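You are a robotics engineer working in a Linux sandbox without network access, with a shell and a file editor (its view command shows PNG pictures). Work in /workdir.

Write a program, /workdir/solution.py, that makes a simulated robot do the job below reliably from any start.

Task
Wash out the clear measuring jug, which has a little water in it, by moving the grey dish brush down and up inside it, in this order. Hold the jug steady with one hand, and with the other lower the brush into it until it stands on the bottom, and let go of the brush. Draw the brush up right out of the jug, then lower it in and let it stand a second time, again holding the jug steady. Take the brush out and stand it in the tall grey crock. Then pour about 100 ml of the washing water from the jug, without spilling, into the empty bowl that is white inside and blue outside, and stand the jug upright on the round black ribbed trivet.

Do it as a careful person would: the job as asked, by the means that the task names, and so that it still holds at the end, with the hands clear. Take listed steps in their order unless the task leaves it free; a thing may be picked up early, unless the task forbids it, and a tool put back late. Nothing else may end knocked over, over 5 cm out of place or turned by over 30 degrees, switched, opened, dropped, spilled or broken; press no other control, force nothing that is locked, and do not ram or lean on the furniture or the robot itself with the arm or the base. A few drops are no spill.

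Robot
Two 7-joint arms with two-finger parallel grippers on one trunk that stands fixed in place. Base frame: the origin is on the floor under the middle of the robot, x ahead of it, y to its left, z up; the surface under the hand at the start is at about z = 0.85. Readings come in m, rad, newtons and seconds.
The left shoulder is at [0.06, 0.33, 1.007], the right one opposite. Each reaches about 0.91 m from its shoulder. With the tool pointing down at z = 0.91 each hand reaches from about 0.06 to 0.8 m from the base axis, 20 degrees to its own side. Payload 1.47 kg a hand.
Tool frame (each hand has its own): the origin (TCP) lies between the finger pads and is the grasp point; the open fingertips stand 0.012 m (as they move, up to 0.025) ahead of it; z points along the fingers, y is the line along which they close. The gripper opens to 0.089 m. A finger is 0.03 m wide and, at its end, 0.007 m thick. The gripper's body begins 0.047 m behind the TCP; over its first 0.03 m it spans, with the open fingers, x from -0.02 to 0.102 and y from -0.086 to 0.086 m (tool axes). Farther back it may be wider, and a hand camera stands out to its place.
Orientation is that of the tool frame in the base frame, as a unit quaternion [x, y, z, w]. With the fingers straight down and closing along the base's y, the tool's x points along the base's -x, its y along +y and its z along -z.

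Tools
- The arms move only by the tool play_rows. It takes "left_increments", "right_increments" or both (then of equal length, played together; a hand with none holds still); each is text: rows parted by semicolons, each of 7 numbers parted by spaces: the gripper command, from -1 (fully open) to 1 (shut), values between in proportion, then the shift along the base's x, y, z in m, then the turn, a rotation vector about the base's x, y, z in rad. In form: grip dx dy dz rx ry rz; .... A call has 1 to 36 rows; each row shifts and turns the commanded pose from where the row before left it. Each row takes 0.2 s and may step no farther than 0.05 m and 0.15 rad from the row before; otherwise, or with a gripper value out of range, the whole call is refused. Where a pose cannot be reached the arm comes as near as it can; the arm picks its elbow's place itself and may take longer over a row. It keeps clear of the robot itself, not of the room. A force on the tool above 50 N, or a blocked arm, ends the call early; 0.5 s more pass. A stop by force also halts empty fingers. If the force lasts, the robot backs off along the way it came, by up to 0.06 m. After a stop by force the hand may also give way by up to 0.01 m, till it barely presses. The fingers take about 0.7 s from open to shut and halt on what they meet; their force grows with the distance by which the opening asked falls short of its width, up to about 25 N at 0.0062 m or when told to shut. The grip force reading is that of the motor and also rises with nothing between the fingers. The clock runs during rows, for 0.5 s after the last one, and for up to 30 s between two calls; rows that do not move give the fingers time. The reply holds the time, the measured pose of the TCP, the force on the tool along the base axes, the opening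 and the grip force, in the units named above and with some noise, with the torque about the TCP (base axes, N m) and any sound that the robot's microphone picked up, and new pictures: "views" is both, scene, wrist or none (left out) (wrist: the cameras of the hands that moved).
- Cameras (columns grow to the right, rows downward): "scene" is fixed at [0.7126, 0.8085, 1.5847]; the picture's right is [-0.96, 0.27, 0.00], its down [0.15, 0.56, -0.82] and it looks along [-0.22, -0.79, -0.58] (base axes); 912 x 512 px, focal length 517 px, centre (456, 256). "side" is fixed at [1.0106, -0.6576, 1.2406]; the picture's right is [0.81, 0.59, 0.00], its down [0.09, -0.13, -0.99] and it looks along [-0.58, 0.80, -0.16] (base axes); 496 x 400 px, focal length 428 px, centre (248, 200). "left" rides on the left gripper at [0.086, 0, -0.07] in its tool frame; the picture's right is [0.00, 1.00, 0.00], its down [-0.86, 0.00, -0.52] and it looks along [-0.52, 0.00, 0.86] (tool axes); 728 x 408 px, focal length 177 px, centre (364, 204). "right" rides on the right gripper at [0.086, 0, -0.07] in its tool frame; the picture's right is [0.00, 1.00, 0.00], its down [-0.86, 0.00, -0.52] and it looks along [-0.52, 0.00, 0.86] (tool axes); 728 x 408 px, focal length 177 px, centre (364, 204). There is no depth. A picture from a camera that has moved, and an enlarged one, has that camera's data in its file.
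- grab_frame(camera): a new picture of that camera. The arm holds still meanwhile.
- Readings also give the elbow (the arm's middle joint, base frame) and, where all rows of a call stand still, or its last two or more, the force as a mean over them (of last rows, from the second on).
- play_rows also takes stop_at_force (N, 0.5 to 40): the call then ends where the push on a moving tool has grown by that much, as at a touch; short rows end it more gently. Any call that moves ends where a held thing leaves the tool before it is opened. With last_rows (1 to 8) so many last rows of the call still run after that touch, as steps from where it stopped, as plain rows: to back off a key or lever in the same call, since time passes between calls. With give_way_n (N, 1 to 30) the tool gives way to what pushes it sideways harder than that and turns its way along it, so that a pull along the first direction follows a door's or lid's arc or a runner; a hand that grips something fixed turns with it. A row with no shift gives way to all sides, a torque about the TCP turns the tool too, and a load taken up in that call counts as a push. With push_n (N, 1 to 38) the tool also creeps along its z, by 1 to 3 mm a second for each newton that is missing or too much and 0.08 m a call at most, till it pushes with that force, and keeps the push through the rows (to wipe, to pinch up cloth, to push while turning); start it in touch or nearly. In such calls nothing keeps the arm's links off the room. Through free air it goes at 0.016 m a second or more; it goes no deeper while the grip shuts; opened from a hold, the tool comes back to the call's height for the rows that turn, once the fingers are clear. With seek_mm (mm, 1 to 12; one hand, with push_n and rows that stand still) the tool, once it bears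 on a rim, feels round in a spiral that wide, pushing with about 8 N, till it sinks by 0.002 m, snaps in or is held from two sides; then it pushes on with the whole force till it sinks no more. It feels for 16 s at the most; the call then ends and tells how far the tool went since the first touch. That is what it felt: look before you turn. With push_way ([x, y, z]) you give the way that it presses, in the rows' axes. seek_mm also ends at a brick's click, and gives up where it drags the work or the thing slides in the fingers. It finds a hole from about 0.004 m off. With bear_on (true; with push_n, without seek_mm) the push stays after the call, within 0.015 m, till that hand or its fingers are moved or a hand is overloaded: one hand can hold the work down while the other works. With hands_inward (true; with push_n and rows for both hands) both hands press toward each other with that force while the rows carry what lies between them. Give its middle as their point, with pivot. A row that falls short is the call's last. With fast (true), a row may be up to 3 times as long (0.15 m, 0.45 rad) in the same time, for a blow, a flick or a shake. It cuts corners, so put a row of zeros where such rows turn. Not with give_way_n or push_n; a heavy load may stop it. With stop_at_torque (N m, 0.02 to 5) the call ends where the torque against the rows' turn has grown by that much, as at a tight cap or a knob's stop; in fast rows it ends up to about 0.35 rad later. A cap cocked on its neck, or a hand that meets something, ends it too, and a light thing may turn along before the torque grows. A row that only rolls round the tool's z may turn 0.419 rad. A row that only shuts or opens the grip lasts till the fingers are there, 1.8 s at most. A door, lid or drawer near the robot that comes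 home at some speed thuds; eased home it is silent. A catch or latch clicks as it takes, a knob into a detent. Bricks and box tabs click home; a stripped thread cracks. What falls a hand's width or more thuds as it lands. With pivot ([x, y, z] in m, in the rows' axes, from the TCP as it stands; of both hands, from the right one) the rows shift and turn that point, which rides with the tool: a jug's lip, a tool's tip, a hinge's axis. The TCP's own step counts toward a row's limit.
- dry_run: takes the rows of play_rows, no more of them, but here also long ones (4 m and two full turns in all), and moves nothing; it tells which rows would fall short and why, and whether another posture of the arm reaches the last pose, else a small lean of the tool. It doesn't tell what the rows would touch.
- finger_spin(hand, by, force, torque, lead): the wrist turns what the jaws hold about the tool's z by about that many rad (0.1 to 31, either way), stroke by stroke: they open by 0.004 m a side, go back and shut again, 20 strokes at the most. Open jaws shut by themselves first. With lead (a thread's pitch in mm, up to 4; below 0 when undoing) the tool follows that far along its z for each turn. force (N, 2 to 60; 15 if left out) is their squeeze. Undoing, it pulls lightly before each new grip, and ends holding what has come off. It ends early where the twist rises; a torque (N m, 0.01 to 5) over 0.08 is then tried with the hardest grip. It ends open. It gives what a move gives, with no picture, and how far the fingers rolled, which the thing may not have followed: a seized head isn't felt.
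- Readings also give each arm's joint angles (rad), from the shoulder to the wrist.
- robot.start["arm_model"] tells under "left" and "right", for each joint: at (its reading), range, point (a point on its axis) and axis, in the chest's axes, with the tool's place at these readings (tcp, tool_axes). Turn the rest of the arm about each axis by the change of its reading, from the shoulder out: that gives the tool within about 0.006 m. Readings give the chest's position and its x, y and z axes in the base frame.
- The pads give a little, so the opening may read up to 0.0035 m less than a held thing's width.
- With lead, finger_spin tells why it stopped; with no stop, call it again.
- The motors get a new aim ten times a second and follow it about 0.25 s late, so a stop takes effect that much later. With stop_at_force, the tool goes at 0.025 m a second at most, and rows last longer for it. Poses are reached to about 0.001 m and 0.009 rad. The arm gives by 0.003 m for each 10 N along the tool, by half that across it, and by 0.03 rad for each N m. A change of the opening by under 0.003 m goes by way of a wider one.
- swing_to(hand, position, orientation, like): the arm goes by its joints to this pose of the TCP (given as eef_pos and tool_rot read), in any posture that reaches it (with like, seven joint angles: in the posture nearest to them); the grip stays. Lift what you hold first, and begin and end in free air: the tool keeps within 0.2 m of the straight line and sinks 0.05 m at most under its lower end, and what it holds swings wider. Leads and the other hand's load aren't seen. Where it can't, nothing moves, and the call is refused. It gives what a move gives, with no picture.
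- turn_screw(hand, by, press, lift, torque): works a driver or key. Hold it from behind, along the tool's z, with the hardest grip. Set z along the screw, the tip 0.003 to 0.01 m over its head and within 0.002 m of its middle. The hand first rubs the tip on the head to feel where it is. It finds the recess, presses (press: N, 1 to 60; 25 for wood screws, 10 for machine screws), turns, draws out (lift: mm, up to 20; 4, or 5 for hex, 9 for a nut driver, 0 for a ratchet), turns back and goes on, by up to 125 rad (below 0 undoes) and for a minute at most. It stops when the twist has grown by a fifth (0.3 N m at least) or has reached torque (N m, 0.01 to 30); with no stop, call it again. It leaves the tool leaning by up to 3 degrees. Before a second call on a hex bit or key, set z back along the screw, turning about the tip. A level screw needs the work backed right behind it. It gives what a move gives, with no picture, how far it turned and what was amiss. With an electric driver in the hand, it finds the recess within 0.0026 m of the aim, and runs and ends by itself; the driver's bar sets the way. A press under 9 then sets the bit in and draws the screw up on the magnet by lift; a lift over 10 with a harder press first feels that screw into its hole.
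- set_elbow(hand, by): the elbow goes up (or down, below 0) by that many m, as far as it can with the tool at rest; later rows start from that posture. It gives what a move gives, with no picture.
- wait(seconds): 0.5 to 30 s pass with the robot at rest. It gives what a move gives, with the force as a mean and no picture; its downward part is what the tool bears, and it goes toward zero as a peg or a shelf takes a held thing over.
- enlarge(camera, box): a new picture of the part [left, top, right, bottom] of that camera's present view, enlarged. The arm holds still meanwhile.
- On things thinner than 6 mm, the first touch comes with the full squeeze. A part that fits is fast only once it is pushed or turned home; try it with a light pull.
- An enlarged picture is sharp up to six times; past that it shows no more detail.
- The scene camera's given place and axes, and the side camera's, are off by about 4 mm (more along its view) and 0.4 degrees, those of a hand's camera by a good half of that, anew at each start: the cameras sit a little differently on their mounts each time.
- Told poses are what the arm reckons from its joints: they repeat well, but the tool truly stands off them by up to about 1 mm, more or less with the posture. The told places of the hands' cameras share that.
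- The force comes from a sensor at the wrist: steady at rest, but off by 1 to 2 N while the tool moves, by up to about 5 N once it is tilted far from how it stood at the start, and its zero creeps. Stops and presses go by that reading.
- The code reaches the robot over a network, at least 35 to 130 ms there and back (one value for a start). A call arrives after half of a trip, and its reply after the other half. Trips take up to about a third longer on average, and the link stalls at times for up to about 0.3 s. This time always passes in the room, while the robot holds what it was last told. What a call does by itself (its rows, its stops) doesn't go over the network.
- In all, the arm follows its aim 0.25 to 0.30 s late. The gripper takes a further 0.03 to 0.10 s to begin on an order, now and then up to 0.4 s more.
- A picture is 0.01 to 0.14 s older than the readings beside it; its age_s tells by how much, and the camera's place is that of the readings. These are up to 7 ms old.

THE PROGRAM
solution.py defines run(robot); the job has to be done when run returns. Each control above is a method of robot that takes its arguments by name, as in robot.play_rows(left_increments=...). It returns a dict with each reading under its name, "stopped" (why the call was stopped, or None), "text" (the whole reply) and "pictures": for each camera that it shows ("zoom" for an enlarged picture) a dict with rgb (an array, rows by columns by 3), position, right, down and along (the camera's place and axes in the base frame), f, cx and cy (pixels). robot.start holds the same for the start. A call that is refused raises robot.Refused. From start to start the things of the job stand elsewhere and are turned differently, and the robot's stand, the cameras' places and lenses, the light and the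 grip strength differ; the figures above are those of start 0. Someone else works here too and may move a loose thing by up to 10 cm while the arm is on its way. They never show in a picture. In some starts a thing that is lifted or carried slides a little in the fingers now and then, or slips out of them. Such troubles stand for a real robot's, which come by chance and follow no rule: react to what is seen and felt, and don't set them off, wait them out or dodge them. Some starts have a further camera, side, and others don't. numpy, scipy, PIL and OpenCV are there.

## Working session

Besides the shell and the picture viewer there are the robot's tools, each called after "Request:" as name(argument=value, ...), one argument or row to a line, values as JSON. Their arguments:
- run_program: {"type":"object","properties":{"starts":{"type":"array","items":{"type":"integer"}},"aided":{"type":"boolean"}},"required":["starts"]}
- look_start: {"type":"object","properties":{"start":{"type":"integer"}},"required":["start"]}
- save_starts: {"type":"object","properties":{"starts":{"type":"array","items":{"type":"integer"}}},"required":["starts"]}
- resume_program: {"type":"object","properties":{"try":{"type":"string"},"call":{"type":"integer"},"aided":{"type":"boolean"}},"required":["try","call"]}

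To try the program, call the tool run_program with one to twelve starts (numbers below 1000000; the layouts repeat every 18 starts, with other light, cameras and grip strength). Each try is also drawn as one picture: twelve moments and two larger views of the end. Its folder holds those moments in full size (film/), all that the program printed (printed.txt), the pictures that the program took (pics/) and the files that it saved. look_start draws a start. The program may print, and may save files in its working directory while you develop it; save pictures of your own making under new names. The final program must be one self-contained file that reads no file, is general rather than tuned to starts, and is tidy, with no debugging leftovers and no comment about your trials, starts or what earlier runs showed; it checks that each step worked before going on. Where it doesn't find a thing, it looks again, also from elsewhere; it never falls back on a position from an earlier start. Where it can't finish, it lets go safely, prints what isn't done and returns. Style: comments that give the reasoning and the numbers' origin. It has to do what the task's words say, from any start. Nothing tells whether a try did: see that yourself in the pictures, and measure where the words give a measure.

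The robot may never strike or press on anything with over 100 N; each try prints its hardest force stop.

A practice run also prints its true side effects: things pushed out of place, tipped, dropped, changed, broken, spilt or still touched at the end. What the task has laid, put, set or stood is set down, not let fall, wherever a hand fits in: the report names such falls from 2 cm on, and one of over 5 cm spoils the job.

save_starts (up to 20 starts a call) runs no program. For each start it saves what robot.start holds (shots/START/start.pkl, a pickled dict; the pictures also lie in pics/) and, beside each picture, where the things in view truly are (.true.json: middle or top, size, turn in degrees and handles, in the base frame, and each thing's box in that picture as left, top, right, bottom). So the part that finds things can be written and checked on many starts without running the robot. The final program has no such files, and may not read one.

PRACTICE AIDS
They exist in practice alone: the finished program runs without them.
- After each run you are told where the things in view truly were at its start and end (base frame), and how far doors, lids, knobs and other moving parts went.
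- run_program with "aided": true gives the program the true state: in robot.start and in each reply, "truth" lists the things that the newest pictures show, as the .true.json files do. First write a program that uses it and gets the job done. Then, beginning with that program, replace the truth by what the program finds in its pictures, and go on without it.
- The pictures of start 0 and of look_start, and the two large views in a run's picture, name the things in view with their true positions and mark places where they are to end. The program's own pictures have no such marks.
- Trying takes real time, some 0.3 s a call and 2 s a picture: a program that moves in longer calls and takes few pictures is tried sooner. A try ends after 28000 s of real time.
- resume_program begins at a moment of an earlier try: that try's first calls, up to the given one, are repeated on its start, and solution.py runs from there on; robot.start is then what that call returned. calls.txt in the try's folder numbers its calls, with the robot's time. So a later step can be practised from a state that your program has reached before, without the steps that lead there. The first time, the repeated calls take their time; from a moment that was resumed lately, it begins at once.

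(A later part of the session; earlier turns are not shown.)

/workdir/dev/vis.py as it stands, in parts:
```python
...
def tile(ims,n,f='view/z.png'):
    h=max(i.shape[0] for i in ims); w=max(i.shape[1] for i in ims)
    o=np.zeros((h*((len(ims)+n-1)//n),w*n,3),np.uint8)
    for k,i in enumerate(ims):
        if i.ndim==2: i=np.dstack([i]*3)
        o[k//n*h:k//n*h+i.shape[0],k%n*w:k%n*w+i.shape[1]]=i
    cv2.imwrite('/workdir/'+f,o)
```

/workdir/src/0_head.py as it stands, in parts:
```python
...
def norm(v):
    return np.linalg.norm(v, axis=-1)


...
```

```bash
cd /workdir; cat src/4_eyes.py; cat dev/v1.py dev/fake.py dev/vis.py dev/aid.py
```

```text
# ---------------------------------------------------------------------------------------------
# Seeing
# ---------------------------------------------------------------------------------------------

CELL = 0.0025   # of the maps that are searched: about one pixel of the plain pictures
WORKSPACE = np.array([[0.12, -0.6], [1.05, 0.72]])   # as far as the arms reach over the counter
WATER_HEIGHT, WATER_RADIUS = 0.020, 0.0485


def edge_field(image, valid):
    """The direction of the edge at each pixel as (cos 2a, sin 2a), so that light on dark and dark
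    on light count alike. Its length nears 1 where the edge stands out from the grain, however
    faint it is, and random texture averages to 0."""
    image = cv2.GaussianBlur(np.log(image.astype(np.float32) + 20), (0, 0), 0.8)
    dx, dy = cv2.Scharr(image, -1, 1, 0), cv2.Scharr(image, -1, 0, 1)
    xx, yy, xy = (dx * dx).sum(2), (dy * dy).sum(2), (dx * dy).sum(2)
    grain = 3 * np.median((xx + yy)[valid]) + 0.01 if valid.any() else 1
    return np.dstack([yy - xx, -2 * xy]) * (valid / (xx + yy + grain))[..., None]


def doubled(direction):
    x, y = np.moveaxis(unit(direction), -1, 0)
    return np.stack([x * x - y * y, 2 * x * y], -1)


def sample(image, pixels):
    return cv2.remap(image, pixels.astype(np.float32), None, cv2.INTER_LINEAR)


class View:
    """A picture with its camera. blockers are clouds of points whose hulls hide what is behind."""

    def __init__(self, camera, picture, blockers, correction):
        self.camera, self.rgb, self.f = camera, picture["rgb"], picture["f"]
        self.eye = np.array(picture["position"])
        self.axes = np.array([picture[k] for k in ("right", "down", "along")]) @ correction.T
        self.centre = np.array([picture["cx"], picture["cy"]]) - 0.5
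        self.open = np.ones(self.rgb.shape[:2], np.float32)
        for cloud in blockers:
            cloud = cloud[(cloud - self.eye) @ self.axes[2] > 0.01]
            if len(cloud) > 2:
                cv2.fillConvexPoly(self.open, cv2.convexHull(self.pixels(cloud).astype(np.int32)), 0)
        self.fields = {}

    def pixels(self, points):
        local = (points - self.eye) @ self.axes.T
        return self.centre + self.f * local[..., :2] / np.maximum(local[..., 2:], 1e-3)

    def pixel_size(self, point):
        return max((point - self.eye) @ self.axes[2], 0.05) / self.f

    def error(self, point):
        """How far off this camera may place a point on a level plane, from its given errors."""
        reach = norm(point - self.eye)
        error = np.hypot(0.004, 0.4 * DEG * reach) * (1 if self.camera == "scene" else 0.55)
        return np.hypot(error, self.pixel_size(point)) * reach / max(self.eye[2] - point[2], 0.02)

    def field(self, blur):
        blur = 2 ** int(np.clip(np.round(np.log2(blur)), 0, 4))
        if not self.fields:
            self.fields[0] = edge_field(self.rgb, self.open > 0)
        if blur not in self.fields:
            self.fields[blur] = cv2.GaussianBlur(self.fields[0], (0, 0), blur) * np.sqrt(blur)
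        return self.fields[blur]

    def shown(self, points):
        return sample(self.open, self.pixels(points)[None])[0] > 0.99

    def match(self, outline, poses, blur=1):
        """For each pose, how well the outline lies on edges: 1 at best, 0 by chance."""
        points, tangents = outline[:, :3], outline[:, 3:]
        pixels = self.pixels(carry(poses, points))
        directions = doubled(self.pixels(carry(poses, points + 0.001 * tangents)) - pixels)
        return (sample(self.field(blur), pixels) * directions).sum(-1).mean(-1)

    def colours(self, points):
        """The logarithms of red, green and blue at those of the points that are in sight."""
        return np.log(sample(self.rgb, self.pixels(points)[None])[0] + 5.0)[self.shown(points)]


# An outline is an array of points with their tangents, in the thing's frame, as it is seen from
# a camera at the place "eye" in that frame.

def loop(points):
    return np.c_[points, unit(np.roll(points, -1, 0) - np.roll(points, 1, 0))]


def ring(radius, z, count=60):
    return loop(circle(radius, z, count))


def flanks(spine, width, thickness, eye):
    """Both edges of a bar that runs in the x-z plane, with elliptic sections of these half axes."""
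    tangent = unit(np.gradient(spine, axis=0))
    a = Y * np.reshape(width, (-1, 1))
    b = np.cross(tangent, Y) * np.reshape(thickness, (-1, 1))
    across = np.cross(tangent, spine - eye)
    share = unit(np.c_[(a * across).sum(1), (b * across).sum(1)])
    edges = [spine + side * (a * share[:, :1] + b * share[:, 1:]) for side in (-1, 1)]
    return np.vstack([np.c_[edge, unit(np.gradient(edge, axis=0))] for edge in edges])


def sides(foot, rim, height, eye):
    radius = np.linspace(foot, rim, 16)
    return flanks(np.linspace(0.005, height - 0.005, 16)[:, None] * Z, radius, radius, eye)


def jug_rim():
    """The spout is drawn out of the round rim over about 25 degrees to each side."""
    angle = np.linspace(-np.pi, np.pi, 72, endpoint=False)
    spout = (-JUG_LIP[0] - JUG_RIM) * np.exp(-((np.pi - abs(angle)) / (16 * DEG)) ** 2)
    return loop(heading(angle) * (JUG_RIM - 0.0007 + spout)[:, None] + Z * (JUG_HEIGHT - 0.0005))


def jug_handle(eye):
    bend = np.linspace(0, np.pi / 2, 7)
    x = np.r_[np.linspace(0.062, 0.078, 5), 0.081 + 0.0145 * np.sin(bend),
              np.linspace(0.0955, 0.094, 16)]
    z = np.r_[np.full(5, 0.1325), 0.118 + 0.0145 * np.cos(bend), np.linspace(0.113, 0.033, 16)]
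    return flanks(np.c_[x, 0 * x, z], 0.011, 0.0045, eye)


def jug_body(eye):
    return np.vstack([ring(WATER_RADIUS, WATER_HEIGHT), ring(JUG_RIM - 0.0007, JUG_HEIGHT),
                      sides(JUG_FOOT, JUG_RIM, JUG_HEIGHT, eye)])


def jug_outline(eye):
    return np.vstack([ring(WATER_RADIUS, WATER_HEIGHT), jug_rim(), jug_handle(eye),
                      sides(JUG_FOOT, JUG_RIM, JUG_HEIGHT, eye)])


def crock_outline(eye):
    foot = ring(CROCK_RIM - 0.003, 0.002, 40)
    return np.vstack([ring(CROCK_RIM, CROCK_HEIGHT - 0.002),
                      ring(CROCK_RIM - 0.006, CROCK_HEIGHT - 0.001, 30),
                      sides(CROCK_RIM - 0.002, CROCK_RIM, CROCK_HEIGHT, eye),
                      foot[foot[:, :2] @ eye[:2] > CROCK_RIM ** 2]])


def brush_outline(eye):
    x = np.linspace(-0.113, 0.072, 30)
    _, width, thickness = brush_section(x)
    # The tail is half an ellipsoid.
    half_axes = np.array([0.011, width[0], thickness[0]])
    towards = unit((eye - brush_spine(x[0])) / half_axes)
    facing = tool_pose(np.zeros(3), towards, unit(np.cross(towards, [1, 0.01, 0.2])))
    tail = loop(carry(facing, circle(1, 0, 20)) * half_axes + brush_spine(x[0]))
    head = loop(carry(BRUSH_HEAD, circle(HEAD_RADIUS, 0.002, 24)))
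    return np.vstack([flanks(brush_spine(x), width, thickness, eye), tail[tail[:, 0] < x[0] + 0.002],
                      head[head[:, 0] > 0.079], loop(circle(0.0038, 0, 8) + BRUSH_HOLE)])


OUTLINES = {
    "jug": jug_outline, "crock": crock_outline, "brush": brush_outline,
    "bowl": lambda eye: ring(BOWL_RIM - 0.001, BOWL_HEIGHT - 0.001),
    "trivet": lambda eye: np.vstack([ring(TRIVET_RIM, TRIVET_HEIGHT - 0.003),
                                     ring(TRIVET_RIM - 0.009, TRIVET_HEIGHT, 30)])}

# The nearly level parts of the outlines, by which the things are searched for.
PATTERNS = {
    "jug": [ring(WATER_RADIUS, WATER_HEIGHT, 120), ring(JUG_RIM, JUG_HEIGHT, 120)],
    "crock": [ring(CROCK_RIM - 0.001, CROCK_HEIGHT, 120)],
    "bowl": [ring(BOWL_RIM - 0.001, BOWL_HEIGHT, 120)],
    "trivet": [ring(TRIVET_RIM, TRIVET_HEIGHT - 0.003, 120)],
    "brush": [brush_outline(Z)]}


def candidates(name, views, box, count):
    """The likeliest poses of a thing on the counter within a box. Each picture is laid flat on
    the plane of each pattern, where the pattern has the same shape wherever the thing stands."""
    reach = int(0.135 / CELL)
    xs, ys = (np.arange(low - reach * CELL, high + reach * CELL, CELL) for low, high in box.T)
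    grid = np.dstack([*np.meshgrid(xs, ys), np.zeros((len(ys), len(xs)))])
    yaws = np.arange(0, 360, 4) * DEG if name == "brush" else [0.0]
    votes = np.zeros((len(yaws), len(ys), len(xs)), np.float32)
    for view, pattern in itertools.product(views, PATTERNS[name]):
        pixels = view.pixels(grid + Z * (TABLE + pattern[:, 2].mean()))
        shrink = CELL / view.pixel_size(np.r_[box.mean(0), TABLE])
        flat = sample(cv2.GaussianBlur(view.rgb, (0, 0), min(0.3 * shrink, 2)), pixels)
        valid = cv2.erode(sample(view.open, pixels), np.ones((5, 5))) > 0.99
        field = cv2.split(cv2.GaussianBlur(edge_field(flat, valid), (0, 0), 0.7))
        # Each camera's votes are spread by its error, so that those of several cameras meet.
        spread = np.ones((9, 9) if view.camera == "scene" else (5, 5))
        for k, yaw in enumerate(yaws):
            spin = turn(Z * yaw)[:2, :3].T
            column, row = np.round(pattern[:, :3] @ spin / CELL).astype(int).T + reach
            kernel = np.zeros((2 * reach + 1, 2 * reach + 1, 2), np.float32)
            np.add.at(kernel, (row, column), doubled(pattern[:, 3:] @ spin) / len(pattern))
            vote = sum(cv2.filter2D(field[c], -1, kernel[..., c].copy()) for c in (0, 1))
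            votes[k] += cv2.dilate(vote, spread) + 0.1 * vote
    votes = votes[:, reach:-reach, reach:-reach]
    best, grid, poses = votes.max(0), grid[reach:-reach, reach:-reach], []
    for _ in range(count):
        row, column = np.unravel_index(best.argmax(), best.shape)
        poses.append(standing(grid[row, column], yaws[votes[:, row, column].argmax()]))
        best[norm(grid - grid[row, column]) < 0.04] = -np.inf
    return poses


def fit(views, outline, pose, spread, pivot=np.zeros(3), rounds=10):
    """The pose near the given one in which the outline matches best, and that match. spread is
    the doubt about the three shifts and three turns (about pivot) in the thing's frame. Random
    poses are drawn ever closer round the best ones, on edges that are blurred ever less."""
    random = np.random.default_rng(0)
    free = np.flatnonzero(spread)
    mean, scatter = np.zeros(len(free)), np.eye(len(free))

    def posed(draws):
        change = np.zeros((len(draws), 6))
        change[:, free] = draws * np.array(spread)[free]
        return pose @ shift(pivot + change[:, :3]) @ turn(change[:, 3:]) @ shift(-pivot)

    for blur in np.geomspace(0.5 * max(spread[:3]), 0.0002, rounds):
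        draws = random.multivariate_normal(mean, scatter, 45 * len(free))
        draws[0] = mean
        poses = posed(draws)
        scores = np.mean([view.match(outline(carry(inverse(poses[0]), view.eye[None])[0]), poses,
                                     blur / view.pixel_size(place(pose))) for view in views], 0)
        # What the pictures leave open stays where it was expected.
        order = np.argsort(0.004 * norm(draws) ** 2 - scores)
        best = draws[order[:len(order) // 7]]
        mean, scatter = best.mean(0), 0.8 * np.cov(best.T) + 0.25 * scatter
    return poses[order[0]], scores[order[0]]


def disc(radius, z):
    return np.vstack([circle(radius * part, z, 24) for part in (0.25, 0.5, 0.75, 1)])


def tint(name, view, pose):
    """Brightness, redness and blueness of a thing, as logarithms of the ratio to the counter
    round it, so that the light and the camera's colour cast cancel."""
    inside = {"jug": disc(0.04, WATER_HEIGHT), "crock": disc(0.055, CROCK_HEIGHT),
              "bowl": disc(0.06, BOWL_HEIGHT), "trivet": disc(0.08, TRIVET_HEIGHT),
              "brush": brush_spine(np.linspace(-0.1, 0.1, 40))}[name]
    own = view.colours(carry(pose, inside))
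    around = view.colours(carry(pose, np.vstack([circle(r, 0, 40) for r in (0.11, 0.14, 0.17)])))
    if min(len(own), len(around)) < 15:
        return None
    # The counter is the greyer half of what lies round the thing.
    colourful = np.ptp(around, axis=1)
    red, green, blue = (own - np.median(around[colourful <= np.median(colourful)], 0)).mean(0)
    return green, red - green, blue - green


import sys,time; sys.path.insert(0,'/workdir/dev')
from fake import load_start
import glob
exec(''.join(open(f).read() for f in sorted(glob.glob('/workdir/src/[0-4]*.py')))+open('/workdir/dev/aid.py').read())
SPH=np.vstack([circle(np.cos(a),np.sin(a),10) for a in np.linspace(-1.3,1.3,6)])
def views_of(d):
    H={h:Hand(None,h,d,{}) for h in('left','right')}; V=[]
    for c in('scene','left','right'):
        bl=[]
        for h in H:
            b=H[h].balls()
            if h==c: b=b[norm(b[:,:3]-d['pictures'][c]['position'])>0.05]
            bl+=[x[:3]+SPH*x[3] for x in b]
        V.append(View(c,d['pictures'][c],bl,np.eye(3)))
    return V
if __name__=='__main__':
  rows=[]
  for s in range(int(sys.argv[1]),int(sys.argv[2])):
    d=load_start(s); T=true_poses(d['truth']); V=views_of(d); t=time.time(); line=''
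    for n in T:
        C=candidates(n,V,WORKSPACE,4)
        if n=='brush': C+=[C[0]@turn(Z*np.pi)]
        for k,c in enumerate(C):
            good=norm(place(c)-place(T[n]))<0.025 and (n!='brush' or c[:3,0]@T[n][:3,0]>0.9); R=[]
            for v in V:
                o=jug_body if n=='jug' else OUTLINES[n]
                p,sc=fit([v],o,c,[.007,.007,0,0,0,.05*(n=='brush')])
                R.append((sc,v.shown(carry(p,o(carry(inverse(p),v.eye[None])[0])[:,:3])).mean(),tint(n,v,p),(place(p)-place(T[n]))[:2],v.error(place(p))))
            rows.append((s,n,k,good,R))
            if good: line+=f' {n}:{k}'
    print(s,line,'%.1f'%(time.time()-t),flush=True)
  pickle.dump(rows,open(f'/tmp/v1_{sys.argv[1]}.pkl','wb'))
# kinematic stand-in for the robot, for checking plans offline
import pickle, numpy as np
from scipy.spatial.transform import Rotation
class Fake:
    class Refused(Exception): pass
    def __init__(s, ns, start):
        s.ns = ns; s.start = start; s.arms = {h: ns['Arm'](start['arm_model'][h], np.array(start['chest position'])) for h in ('left', 'right')}
        s.q = {h: np.array(start[h + '_joint angles']) for h in s.arms}; s.gap = {h: 0.089 for h in s.arms}; s.t = 0; s.calls = 0
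        s.closed = lambda h: 0.022 if h == 'left' else 0.0245
    def reply(s):
        s.calls += 1
        o = dict(stopped=None, text='', clock=s.t)
        for h, a in s.arms.items():
            T = a.links(s.q[h])[1]
            o.update({h + '_eef_pos': T[:3, 3].tolist(), h + '_tool_rot': Rotation.from_matrix(T[:3, :3]).as_quat().tolist(), h + '_joint angles': s.q[h].tolist(), h + '_finger_gap': s.gap[h], h + '_finger_force': 20, h + '_wrist_force': [0, 0, 0], h + '_mean force': [0, 0, 0], h + '_wrist_torque': [0, 0, 0]})
        return o
    def play_rows(s, **kw):
        for h, a in s.arms.items():
            if h + '_increments' not in kw: continue
            T = a.links(s.q[h])[1]; rows = kw[h + '_increments'].split(';'); assert len(rows) <= 36
            for r in rows:
                r = np.array(r.split(), float); assert np.linalg.norm(r[1:4]) <= 0.05 and np.linalg.norm(r[4:]) <= 0.15 and abs(r[0]) <= 1
                p = T[:3, 3] + r[1:4]; T = s.ns['turn'](r[4:]) @ T; T[:3, 3] = p
                for i in range(3): s.q[h] = np.clip(s.q[h] + a.step(s.q[h], T)[0], a.low - 0.02, a.high)
                s.gap[h] = (1 - r[0]) / 2 * 0.089 if r[0] < 0.99 else s.closed(h); s.t += 0.2
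        s.t += 0.6
        return s.reply()
    def swing_to(s, hand, position, orientation, like):
        s.t += 0.8 + np.abs(np.array(like) - s.q[hand]).max() * 1.3; s.q[hand] = np.array(like); return s.reply()
    def wait(s, seconds): s.t += seconds + 0.6; return s.reply()
    def grab_frame(s, camera): return dict(pictures={camera: {}}, truth=s.start.get('truth'))
    def enlarge(s, camera, box): return dict(pictures={'zoom': {}})
def load_start(n):
    import json, glob
    d = pickle.load(open(f'/workdir/shots/{n}/start.pkl', 'rb')); T = {}
    for f in glob.glob(f'/workdir/shots/{n}/pics/*.true.json'):
        for t in json.load(open(f))['things']: T[t['name']] = t
    d['truth'] = list(T.values()); return d
if __name__ == '__main__':
    import sys, os
    ns = {}; exec(open('/workdir/solution.py').read(), ns); os.chdir('/tmp')
    for n in sys.argv[1:]:
        f = Fake(ns, load_start(int(n))); ns['run'](f); print('time', f.t, f.calls)
import sys; sys.path.insert(0,'/workdir/dev')
from base import *
import json,glob
np.set_printoptions(precision=4,suppress=True,linewidth=200)
def loadpic(f):
    p={k:(np.array(v) if isinstance(v,list) else v) for k,v in json.load(open(f[:-4]+'.json')).items()}; p['rgb']=cv2.imread(f)[:,:,::-1].copy(); return p
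def rect(p,O,U,V,ur,vr,s=4,grid=True):
    u=np.arange(ur[0],ur[1],1/s)/1000; v=np.arange(vr[1],vr[0],-1/s)/1000
    X=O+u[None,:,None]*U+v[:,None,None]*V
    uv,_=proj(p,X); im=cv2.remap(p['rgb'][:,:,::-1].copy(),(uv[...,0]-.5).astype('f4'),(uv[...,1]-.5).astype('f4'),cv2.INTER_CUBIC)
    if grid:
        for a in range(int(np.ceil(ur[0]/10)*10),ur[1],10):
            for b in range(int(np.ceil(vr[0]/10)*10),vr[1],10):
                cv2.circle(im,(int((a-ur[0])*s),int((vr[1]-b)*s)),2 if a%50==0 and b%50==0 else 1,(0,0,255),-1)
            if a%20==0: cv2.putText(im,str(a),(int((a-ur[0])*s)-10,12),0,.4,(255,0,0),1)
        for b in range(int(np.ceil(vr[0]/20)*20),vr[1],20): cv2.putText(im,str(b),(0,int((vr[1]-b)*s)+4),0,.4,(255,0,0),1)
    return im
def tile(ims,n,f='view/z.png'):
    h=max(i.shape[0] for i in ims); w=max(i.shape[1] for i in ims)
    o=np.zeros((h*((len(ims)+n-1)//n),w*n,3),np.uint8)
    for k,i in enumerate(ims):
        if i.ndim==2: i=np.dstack([i]*3)
        o[k//n*h:k//n*h+i.shape[0],k%n*w:k%n*w+i.shape[1]]=i
    cv2.imwrite('/workdir/'+f,o)
import pickle, time
np.set_printoptions(precision=3, suppress=True, linewidth=200)
def true_poses(truth):
    out = {}
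    for t in truth:
        n = [k for k in ('jug', 'brush', 'crock', 'bowl', 'trivet') if k in t['name']]
        if not n: continue
        n = n[0]; c = np.array(t.get('centre', t.get('top'))); yaw = t['yaw'] * DEG
        if n == 'jug': c = c - 0.0145 * heading(np.array(yaw))
        out[n] = standing(c, yaw)
    return out
def extra(o):
    return [l for l in o['text'].split('\n') if not l.startswith(('left_', 'right_', 'chest', 'clock', 'left joints allow', 'right joints allow'))]
CAMP = np.array([0.086, 0, -0.07]); CAMR = np.array([[0, 1, 0], [-0.856, 0, -0.517], [-0.517, 0, 0.856]]).T
class Rig:
    def __init__(s, robot):
        s.r = robot; s.readings = dict(robot.start); s.things = true_poses(robot.start['truth']); s.pics = {}
        s.L = Hand(robot, 'left', s.readings, s.things); s.R = Hand(robot, 'right', s.readings, s.things)
        s.L.other, s.R.other = s.R, s.L
        s.cams = robot.start['pictures']
    def zoom(s, tag, c, P, rad):
        if c in ('left', 'right'):
            T = (s.L if c == 'left' else s.R).pose; A = T[:3, :3] @ CAMR
            p = dict(position=carry(T, CAMP[None])[0], right=A[:, 0], down=A[:, 1], along=A[:, 2], f=177.1, cx=364, cy=204)
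        else: p = s.cams[c]
        d = P - p['position']; z = d @ p['along']; u = p['cx'] + p['f'] * (d @ p['right']) / z; v = p['cy'] + p['f'] * (d @ p['down']) / z; r = rad * p['f'] / z
        box = np.clip([u - r, v - r, u + r, v + r], 0, [2 * p['cx'], 2 * p['cy']] * 2).astype(int).tolist()
        try: s.pics[tag] = s.r.enlarge(camera=c, box=box)['pictures']['zoom']
        except s.r.Refused as e: print('refused', e); return
        s.stamp(tag)
    def stamp(s, tag):
        s.pics[tag]['readings'] = {k: v for k, v in s.readings.items() if k not in ('pictures', 'text')}
    def grab(s, tag, c):
        o = s.r.grab_frame(camera=c); s.pics[tag] = o['pictures'][c]; s.readings['truth'] = o['truth']; s.stamp(tag)
    def tr(s, n):
        t = [t for t in s.readings['truth'] if n in t['name']]
        return {k: t[0][k] for k in ('centre', 'yaw', 'tilt', 'foot_top_z', 'handles')} if t else None
    def go(s, h, ways, costs, gaps, **kw):
        t = time.process_time()
        res = h.choose(ways, costs, gaps, **kw)
        if res is None: print('NO PLAN'); return None
        c = s.readings['clock']
        if kw.get('start') is None: h.travel(res[1])
        print('plan', h.name, res[0], '%.2f' % res[2])
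        return res[0]
```

```bash
cd /workdir; cat dev/e2.py dev/e3.py; cat dev/base.py | head -60
```

```text
def run(robot):
    g = Rig(robot)
    try: work(robot, g)
    finally: pickle.dump(g.pics, open('e.pkl', 'wb'))
def work(robot, g):
    L, R, T = g.L, g.R, g.things
    a = 30 * DEG
    G = brush_grasp(a, 0); low = fingertip(0.022) * np.cos(a) + 0.015 * np.sin(a)
    G = backed(G, (low + 0.001 - G[2, 3]) / np.cos(a))
    P = T['brush'] @ G
    w = [shift(Z * 0.12) @ P, P, shift(Z * 0.2) @ P]
    g.go(R, [w], [0], [0.06, 0.06, 0.02], near=('brush', 'counter'))
    R.set_gap(0.055); g.grab('hover', 'right')
    R.move((shift(Z * 0.02) @ P, BRISK), (P, GENTLE)); print(g.readings['right_wrist_force'])
    R.set_gap(0); print('gap', R.gap, g.readings['right_wrist_force'], g.readings['right_finger_force'], g.readings['clock'], g.tr('brush'))
    R.load, R.hold = 'brush', inverse(R.pose) @ T['brush']
    R.move((w[2], STEADY)); g.grab('lifted', 'right')
    def rep(tag):
        B = R.pose @ R.hold
        print(tag, 'gap', R.gap, 'F', g.readings['right_wrist_force'], 'model', carry(B, np.array([[0, 0, 0.0195], [-0.065, 0, 0.013]])).ravel(), 'tilt %.0f' % (np.arccos(B[2, 2]) / DEG), g.tr('brush'), extra(g.readings))
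    rep('lifted')
    H = T['jug'] @ handle_grasp(45 * DEG)
    w = [backed(H, 0.08), H]
    g.go(L, [w], [0], [0.089, 0.089], near=('jug',))
    g.grab('jughover', 'left')
    L.move((H, GENTLE)); L.set_gap(0); print('gap', L.gap, g.readings['left_wrist_force'], g.readings['left_finger_force'], g.tr('jug'))
    g.grab('jugheld', 'left')
    for roll in (180, 90, -90, 0, 135):
        rest = leaning_brush('jug', roll * DEG); ways = []
        for az in np.arange(0, 360, 15) * DEG:
            J = standing(place(T['jug']), az); Gi = inverse(R.hold)
            up = lambda z: J @ shift(Z * z) @ turn(Z * roll * DEG) @ HANGING @ Gi
            ways.append([up(0.22), up(0.07), J @ rest @ Gi, backed(J @ rest @ Gi, 0.06)])
        k = g.go(R, ways, [0] * len(ways), [0.02, 0.02, 0.02, 0.089], near=('jug', 'counter'), carried=2)
        if k is None: continue
        w = ways[k]; print('ROLL', roll, 'az', k * 15)
        g.grab(f'above{roll}', 'right'); rep('above')
        R.move((w[1], STEADY), (w[2], GENTLE)); rep('down')
        R.set_gap(0.089); rep('open'); keep = R.hold
        R.move((w[3], STEADY)); R.note(robot.wait(seconds=1.5)); g.grab(f'rest{roll}', 'right'); print('rest', g.tr('brush'))
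        g.zoom(f'scene{roll}', 'scene', place(T['jug']) + Z * 0.12, 0.16); g.grab(f'left{roll}', 'left')
        R.move((backed(w[2], -0.012), GENTLE)); R.set_gap(0); R.hold = shift(-Z * 0.012) @ keep if roll == 180 else keep
        if roll != 180:
            R.set_gap(0.05); R.move((w[2], GENTLE)); R.set_gap(0)
        rep('regrasp')
        d = keep @ inverse(R.hold)
        R.move((w[1] @ d, GENTLE), (w[0] @ d, STEADY)); rep('out')
def run(robot):
    g = Rig(robot)
    try: work(robot, g)
    except Exception: print(g.readings['text']); raise
    finally: pickle.dump(g.pics, open('e.pkl', 'wb'))
def work(robot, g):
    L, R, T = g.L, g.R, g.things
    def weigh(tag, t=2):
        o = L.note(robot.wait(seconds=t)); J = L.pose @ L.hold
        print(tag, o['clock'], o['left_mean force'], o['right_mean force'][2], o['left_wrist_torque'], 'tilt %.2f' % (np.arccos(J[2, 2]) / DEG), L.gap, extra(o))
    def rep(tag):
        J = L.pose @ L.hold; print('   ', tag, 'model', carry(J, np.array([[0.0145, 0, 0.0725]]))[0], g.tr('jug'))
    J0 = T['jug']; rim = abs(bearing(J0[:3, 0])) > 2.5
    R.move((shift([0, -0.2, 0]) @ R.pose, BRISK))
    if rim:
        for lean in (45, 0):
            ways = []
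            for where in np.arange(50, 311, 20) * DEG:
                for sl in (-1, 1):
                    for side in (-1, 1):
                        if abs(where - np.pi) < 0.6: continue
                        G = rim_grasp(where, sl * lean * DEG, side); H = J0 @ G
                        ways.append([shift(Z * 0.07) @ H, H, shift(Z * 0.03) @ H])
            k = g.go(L, ways, [0] * len(ways), [0.04, 0.04, 0], near=('jug',)); w = ways[k]
            L.set_gap(0.04); g.grab(f'rimhover{lean}', 'left'); L.move((w[1], GENTLE)); L.set_gap(0); L.hold = inverse(L.pose) @ J0
            print('rim gap', L.gap, g.readings['left_finger_force'], g.readings['left_wrist_force']); g.grab(f'rimheld{lean}', 'left'); rep('held')
            L.move((w[2], GENTLE)); weigh('rim lifted', 3); rep('lifted')
            L.move((w[1], GENTLE)); L.set_gap(0.04); L.move((w[0], STEADY)); rep('after')
            J0 = T['jug'] = true_poses(g.readings['truth'])['jug']
    pitch = 30 if rim else 45
    G = handle_grasp(pitch * DEG); H = J0 @ G
    def pour(az, tilt):
        z = np.interp(tilt, [0, 60, 80], [0.26, 0.13, 0.1])
        return standing(place(T['bowl']), az) @ shift([0.015, 0, z]) @ turn(Y * -tilt * DEG) @ shift(-JUG_LIP) @ G
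    ways = []; azs = []
    for az in np.arange(0, 360, 20) * DEG:
        for ta in (150, 180, 210):
            E = standing(place(T['trivet']), ta * DEG, TABLE + TRIVET_HEIGHT + 0.001) @ G
            ways.append([backed(H, 0.07), H, shift(Z * 0.11) @ H, pour(az, 0), pour(az, 60), pour(az, 95), pour(az, 60), pour(az, 0), shift(Z * 0.09) @ E, E]); azs.append(az)
    k = g.go(L, ways, [0] * len(ways), [0.089, 0.089] + [0.02] * 8, near=('jug',)); w = ways[k]; az = azs[k]
    weigh('empty'); L.move((H, GENTLE)); L.set_gap(0); L.hold = inverse(L.pose) @ J0; print('finger force', g.readings['left_finger_force']); g.grab('held', 'left'); g.zoom('water', 'left', place(J0) + Z * 0.02, 0.06)
    L.move((w[2], STEADY)); weigh('lifted'); rep('lifted')
    L.move((w[3], STEADY)); weigh('over'); g.grab('over', 'left'); g.zoom('bowl0', 'scene', place(T['bowl']) + Z * 0.06, 0.12)
    tilts = [60, 68, 72, 75, 78, 80, 82, 85, 95]
    for t in tilts:
        L.move((pour(az, t), STEADY if t == 60 else (0.01, 0.02))); weigh(f'tilt {t}', 1); weigh(f'tilt {t}'); rep('')
        if t in (75, 80, 95): g.zoom(f'bowl{t}', 'scene', place(T['bowl']) + Z * 0.06, 0.12)
        if t in (60, 80): g.grab(f'left{t}', 'left')
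    for t in (82, 78, 72, 60):
        L.move((pour(az, t), STEADY)); weigh(f'back {t}')
    L.move((w[3], STEADY)); weigh('over'); g.grab('over2', 'left')
    L.move((w[8], STEADY)); g.grab('trivet', 'left'); L.move((shift(Z * 0.02) @ w[9], STEADY))
    try: L.move((shift(-Z * 0.008) @ w[9], (0.003, 0.05)), stop_at_force=2.5)
    except Trouble as e: print(e)
    weigh('down', 1); rep('down')
    L.set_gap(0.089); L.move((backed(L.pose, 0.07), STEADY)); rep('end'); weigh('end')
import numpy as np, pickle, cv2
from scipy.spatial.transform import Rotation as Rot
Z = np.array([0, 0, 1.0])
def unit(v):
    v = np.asarray(v, float); return v / np.linalg.norm(v, axis=-1, keepdims=True)
def rv(v): return Rot.from_rotvec(v).as_matrix()
def logr(R): return Rot.from_matrix(R).as_rotvec()
def hd(a): return np.array([np.cos(a), np.sin(a), 0.0])
def frame(z, y):
    z = unit(z); y = unit(y - z * (y @ z)); return np.column_stack([np.cross(y, z), y, z])
def proj(p, X):
    d = np.asarray(X) - p['position']
    z = d @ p['along']
    return np.stack([p['cx'] + p['f'] * (d @ p['right']) / z, p['cy'] + p['f'] * (d @ p['down']) / z], -1), z
CAMP = np.array([0.086, 0, -0.07]); CAMR = np.array([[0, 1, 0], [-0.856, 0, -0.517], [-0.517, 0, 0.856]]).T
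class Bot:
    def __init__(s, robot):
        s.r = robot; s.s = dict(robot.start); s.log = []
        s.g = {h: (-1 if s.s[h + '_finger_gap'] > 0.08 else 1) for h in ('left', 'right')}
        s.cams = dict(robot.start.get('pictures', {}))
    def upd(s, o):
        s.s.update(o)
        if o.get('stopped'): print('STOPPED', o['stopped'])
        for k in o:
            if 'sound' in k or 'heard' in k: print('SOUND', k, o[k])
        return o
    def pose(s, h): return np.array(s.s[h + '_eef_pos']), Rot.from_quat(s.s[h + '_tool_rot']).as_matrix()
    def q(s, h): return np.array(s.s[h + '_joint angles'])
    def truth(s, name, fresh=False):
        if fresh: s.s['truth'] = s.r.grab_frame(camera='scene')['truth']
        return [t for t in s.s['truth'] if name in t['name']][0]
    def play(s, h, rows, **kw):
        for i in range(0, len(rows), 36):
            q0 = s.q(h)
            o = s.upd(s.r.play_rows(**{h + '_increments': '; '.join(' '.join('%.5f' % x for x in r) for r in rows[i:i + 36])}, **kw))
            s.log.append((h, q0, np.array(rows[i:i + 36]), s.q(h), o['clock'], o['text']))
            if o['stopped']: break
        return o
    def move(s, h, p, R=None, v=0.04, w=0.12, **kw):
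        p0, R0 = s.pose(h)
        R = R0 if R is None else R
        dp, dr = np.asarray(p) - p0, logr(R @ R0.T)
        n = int(max(1, np.ceil(max(np.linalg.norm(dp) / v, np.linalg.norm(dr) / w))))
        o = s.play(h, [[s.g[h], *(dp / n), *(dr / n)]] * n, **kw)
        p1, R1 = s.pose(h)
        e = np.linalg.norm(p1 - p), np.linalg.norm(logr(R @ R1.T))
        if e[0] > 0.004 or e[1] > 0.03: print('SHORT', h, np.round(e, 3), s.q(h), [l for l in o['text'].split('\n') if not l.startswith(('left_', 'right_', 'chest', 'clock'))])
        return o
    def grip(s, h, g, n=3, **kw):
        s.g[h] = g
        return s.play(h, [[g, 0, 0, 0, 0, 0, 0]] * n, **kw)
    def cam(s, c):
        if c in ('left', 'right'):
            p, R = s.pose(c); A = R @ CAMR
            return dict(position=p + R @ CAMP, right=A[:, 0], down=A[:, 1], along=A[:, 2], f=177.1, cx=364, cy=204)
        if c not in s.cams: s.cams[c] = s.r.grab_frame(camera=c)['pictures'][c]
        return s.cams[c]
    def zoom(s, c, X, rad):
        p = s.cam(c); uv, z = proj(p, X); r = rad * p['f'] / z
        try:
```

View /workdir/start0/pics/000_scene.png

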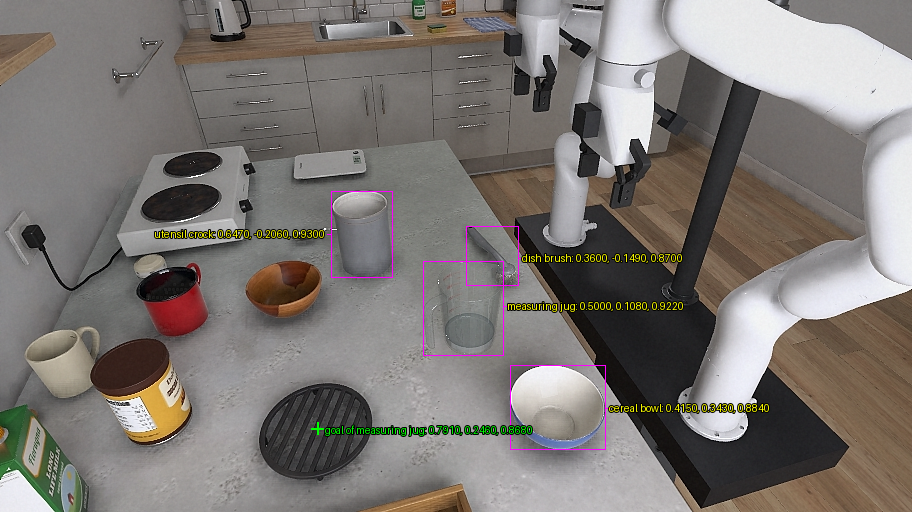

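View /workdir/start0/pics/000_right.png

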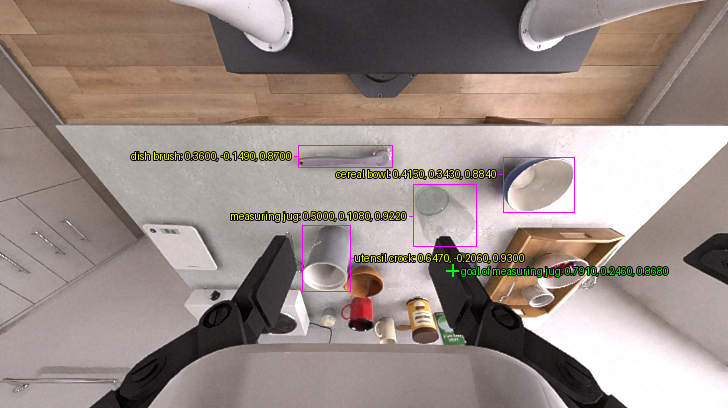

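```bash
cd /workdir; export OMP_NUM_THREADS=1; cat > /tmp/a.py <<'E'
import pickle,numpy as np
np.set_printoptions(precision=2,suppress=True,linewidth=200)
rows=pickle.load(open('/tmp/v1_0.pkl','rb'))+pickle.load(open('/tmp/v1_9.pkl','rb'))
for n in('jug','crock','bowl','trivet','brush'):
    for good in (True,False):
        R=[(k,r) for s,m,kk,g,RR in rows if m==n and g==good for k,r in enumerate(RR) if r[1]>0.7]
        for cam in ((0,),(1,2)):
            Q=[r for k,r in R if k in cam]
            if not Q: continue
            sc=np.array([r[0]/r[1] for r in Q]); t=np.array([r[2] for r in Q if r[2] is not None])
            e=np.array([np.linalg.norm(r[3]) for r in Q])*1000; ee=np.array([r[4] for r in Q])*1000
            print(n,good,cam,len(Q),'score',np.percentile(sc,[0,10,50,90,100]),'tint',np.percentile(t,[0,50,100],axis=0).T.ravel(), ('err',np.percentile(e,[50,90,100]),np.median(ee).round(1)) if good else '')
E
python3 /tmp/a.py
```

```text
jug True (0,) 18 score [0.29 0.4  0.5  0.58 0.61] tint [-0.35 -0.23 -0.12 -0.07 -0.05 -0.03 -0.01  0.    0.02] ('err', array([ 7.65, 11.47, 13.3 ]), np.float64(11.4))
jug True (1, 2) 35 score [0.34 0.43 0.51 0.58 0.64] tint [-0.32 -0.25 -0.15 -0.06 -0.04 -0.03 -0.02 -0.    0.03] ('err', array([ 3.27,  6.09, 17.48]), np.float64(5.3))
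jug False (0,) 48 score [0.12 0.18 0.42 0.61 0.62] tint [-1.17 -0.49  0.36 -0.06  0.02  0.99 -0.74 -0.03  0.17] 
jug False (1, 2) 82 score [0.1  0.23 0.39 0.53 0.6 ] tint [-1.32 -0.35  0.08 -0.06  0.02  1.26 -0.55 -0.01  0.16] 
crock True (0,) 18 score [0.49 0.53 0.61 0.68 0.7 ] tint [-0.82 -0.35  0.22  0.01  0.03  0.04 -0.05 -0.01  0.  ] ('err', array([ 7.41, 17.56, 22.45]), np.float64(11.3))
crock True (1, 2) 24 score [0.53 0.57 0.63 0.67 0.69] tint [-0.34 -0.09  0.13  0.01  0.03  0.04 -0.04 -0.01  0.02] ('err', array([ 3.76,  8.84, 10.29]), np.float64(6.3))
crock False (0,) 52 score [-0.02  0.03  0.17  0.57  0.72] tint [-1.37 -0.74  0.22 -0.01  0.11  0.5  -0.61 -0.03  0.08] 
crock False (1, 2) 76 score [0.05 0.12 0.37 0.54 0.62] tint [-1.54 -0.61  0.42 -0.05  0.05  1.03 -0.51 -0.03  0.1 ] 
bowl True (0,) 18 score [0.76 0.77 0.82 0.84 0.87] tint [-0.35 -0.02  0.11 -0.    0.02  0.08 -0.1  -0.05 -0.02] ('err', array([ 7.19, 14.31, 14.63]), np.float64(12.3))
bowl True (1, 2) 36 score [0.62 0.73 0.81 0.85 0.87] tint [-0.32 -0.21  0.01  0.01  0.03  0.05 -0.09 -0.07 -0.03] ('err', array([ 3.63,  8.2 , 16.51]), np.float64(5.6))
bowl False (0,) 44 score [0.03 0.11 0.79 0.9  0.92] tint [-1.42 -0.86  0.37 -0.01  0.35  0.51 -0.62  0.01  0.37] 
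bowl False (1, 2) 63 score [0.22 0.43 0.69 0.76 0.79] tint [-1.18 -0.73  0.16 -0.01  0.2   0.5  -0.56  0.02  0.19] 
trivet True (0,) 18 score [0.58 0.62 0.7  0.75 0.76] tint [-1.17 -0.94 -0.79 -0.03 -0.    0.02 -0.    0.02  0.05] ('err', array([ 5.62, 11.69, 13.63]), np.float64(11.1))
trivet True (1, 2) 22 score [0.57 0.64 0.71 0.76 0.78] tint [-1.13 -0.99 -0.77 -0.01  0.01  0.04 -0.02  0.01  0.04] ('err', array([ 5.45,  9.22, 13.82]), np.float64(8.5))
trivet False (0,) 51 score [0.06 0.15 0.43 0.59 0.66] tint [-1.28 -0.7   0.06 -0.02  0.02  0.44 -0.54 -0.03  0.07] 
trivet False (1, 2) 80 score [0.11 0.21 0.57 0.66 0.74] tint [-1.12 -0.37  0.2  -0.02  0.03  0.48 -0.52 -0.04  0.18] 
brush True (0,) 15 score [0.44 0.45 0.59 0.66 0.68] tint [-0.58 -0.16 -0.1  -0.03 -0.    0.02 -0.    0.05  0.07] ('err', array([ 8.74, 14.48, 18.  ]), np.float64(12.0))
brush True (1, 2) 30 score [0.41 0.49 0.56 0.62 0.69] tint [-0.44 -0.24 -0.04 -0.01 -0.    0.02  0.01  0.04  0.06] ('err', array([ 6.27, 20.49, 26.79]), np.float64(4.4))
brush False (0,) 72 score [0.25 0.33 0.52 0.6  0.66] tint [-1.83 -0.63 -0.13 -0.02  0.11  0.34 -0.42 -0.08  0.09] 
brush False (1, 2) 150 score [0.32 0.43 0.55 0.65 0.72] tint [-0.97 -0.54  0.41 -0.03  0.03  0.32 -0.4  -0.03  0.06] 
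```

```bash
cd /workdir; cat dev/e4.py; ls runs; cat > /tmp/b.py <<'E'
import sys; sys.path.insert(0,'/workdir/dev')
from vis import *
P=pickle.load(open('/workdir/runs/005_start8/e.pkl','rb'))
print({k:v['rgb'].shape for k,v in P.items()})
tile([P[k]['rgb'][:,:,::-1] for k in('bowl0','bowl75','bowl80','bowl95')],2)
E
python3 /tmp/b.py
```

```text
def run(robot):
    g = Rig(robot)
    try: work(robot, g)
    except Exception: print(g.readings['text']); raise
    finally: pickle.dump(g.pics, open('e.pkl', 'wb'))
def work(robot, g):
    L, R, T = g.L, g.R, g.things
    def rep(tag):
        J = L.pose @ L.hold; t = g.tr('jug')
        print('  ', tag, g.readings['clock'], L.gap, g.readings['left_finger_force'], np.round((t['centre'] - carry(J, np.array([[0.0145, 0, 0.0725]]))[0]) * 1000), t['yaw'], 'tilt', t['tilt'], '%.0f' % (np.arccos(min(1, J[2, 2])) / DEG), *extra(g.readings))
    R.move((shift([0, -0.2, 0]) @ R.pose, BRISK))
    def wall(p, z):
        along = -X * np.cos(p) - Z * np.sin(p); G = tool_pose(np.array([0.0495 + 0.0105 * z / 0.145, 0, z]), along, Y)
        return G @ shift([-0.015, 0, -0.025])
    tests = [('rim45', [rim_grasp(w * 45 * DEG, -w * 45 * DEG, s) for w in (-1, 1) for s in (-1, 1)], 0.04, 0, True),
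             ('h45', [handle_grasp(45 * DEG)], 0.06, 0, False), ('h30', [handle_grasp(30 * DEG)], 0.06, 0, False),
             ('wall65', [wall(65 * DEG, 0.106)], 0.05, 0, False),
             ('side', [tool_pose(np.array([0.095, s * 0.016, 0.10]), -Y * s * np.cos(0.2) - Z * np.sin(0.2), X * f) for s in (-1, 1) for f in (-1, 1)], 0.026, 0, False)]
    for name, Gs, gap, shut, tilt in tests:
        J0 = T['jug'] = true_poses(g.readings['truth'])['jug']
        ways = []
        for G in Gs:
            H = J0 @ G; w = [shift(Z * 0.06) @ H if 'rim' in name else backed(H, 0.05), H, shift(Z * 0.025) @ H]
            if tilt: w += [shift(Z * 0.12) @ H, J0 @ shift(Z * 0.2) @ turn(Y * -60 * DEG) @ shift(-Z * 0.07) @ G]
            ways.append(w)
        if name == 'side': T['jug'] = J0 @ shift(-X * 0.018)
        k = g.go(L, ways, [0] * len(ways), [gap] + [0.0] * (len(w) - 1), near=('jug', 'counter'))
        if k is None: continue
        w = ways[k]; print(name)
        L.set_gap(gap); L.move((w[1], GENTLE)); L.hold = inverse(L.pose) @ J0; rep('open'); L.set_gap(shut); rep('held')
        L.move((w[2], GENTLE)); rep('lifted')
        if name in ('side', 'wall65'): g.zoom(name, 'scene', place(L.pose), 0.12)
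        if tilt:
            L.move((w[3], STEADY)); rep('high'); g.grab(name, 'left'); L.move((w[4], STEADY)); rep('tilted'); L.move((w[3], STEADY), (w[2], STEADY)); rep('back')
        L.move((w[1], GENTLE)); L.set_gap(gap); L.move((w[0], STEADY))
002_start8
003_start8
004_start9
005_start8
005_start9
006_start9
{'rimhover45': (408, 728, 3), 'rimheld45': (408, 728, 3), 'rimhover0': (408, 728, 3), 'rimheld0': (408, 728, 3), 'held': (408, 728, 3), 'water': (408, 728, 3), 'over': (408, 728, 3), 'bowl0': (512, 912, 3), 'left60': (408, 728, 3), 'bowl75': (512, 912, 3), 'bowl80': (512, 912, 3), 'left80': (408, 728, 3), 'bowl95': (512, 912, 3), 'over2': (408, 728, 3), 'trivet': (408, 728, 3)}
```

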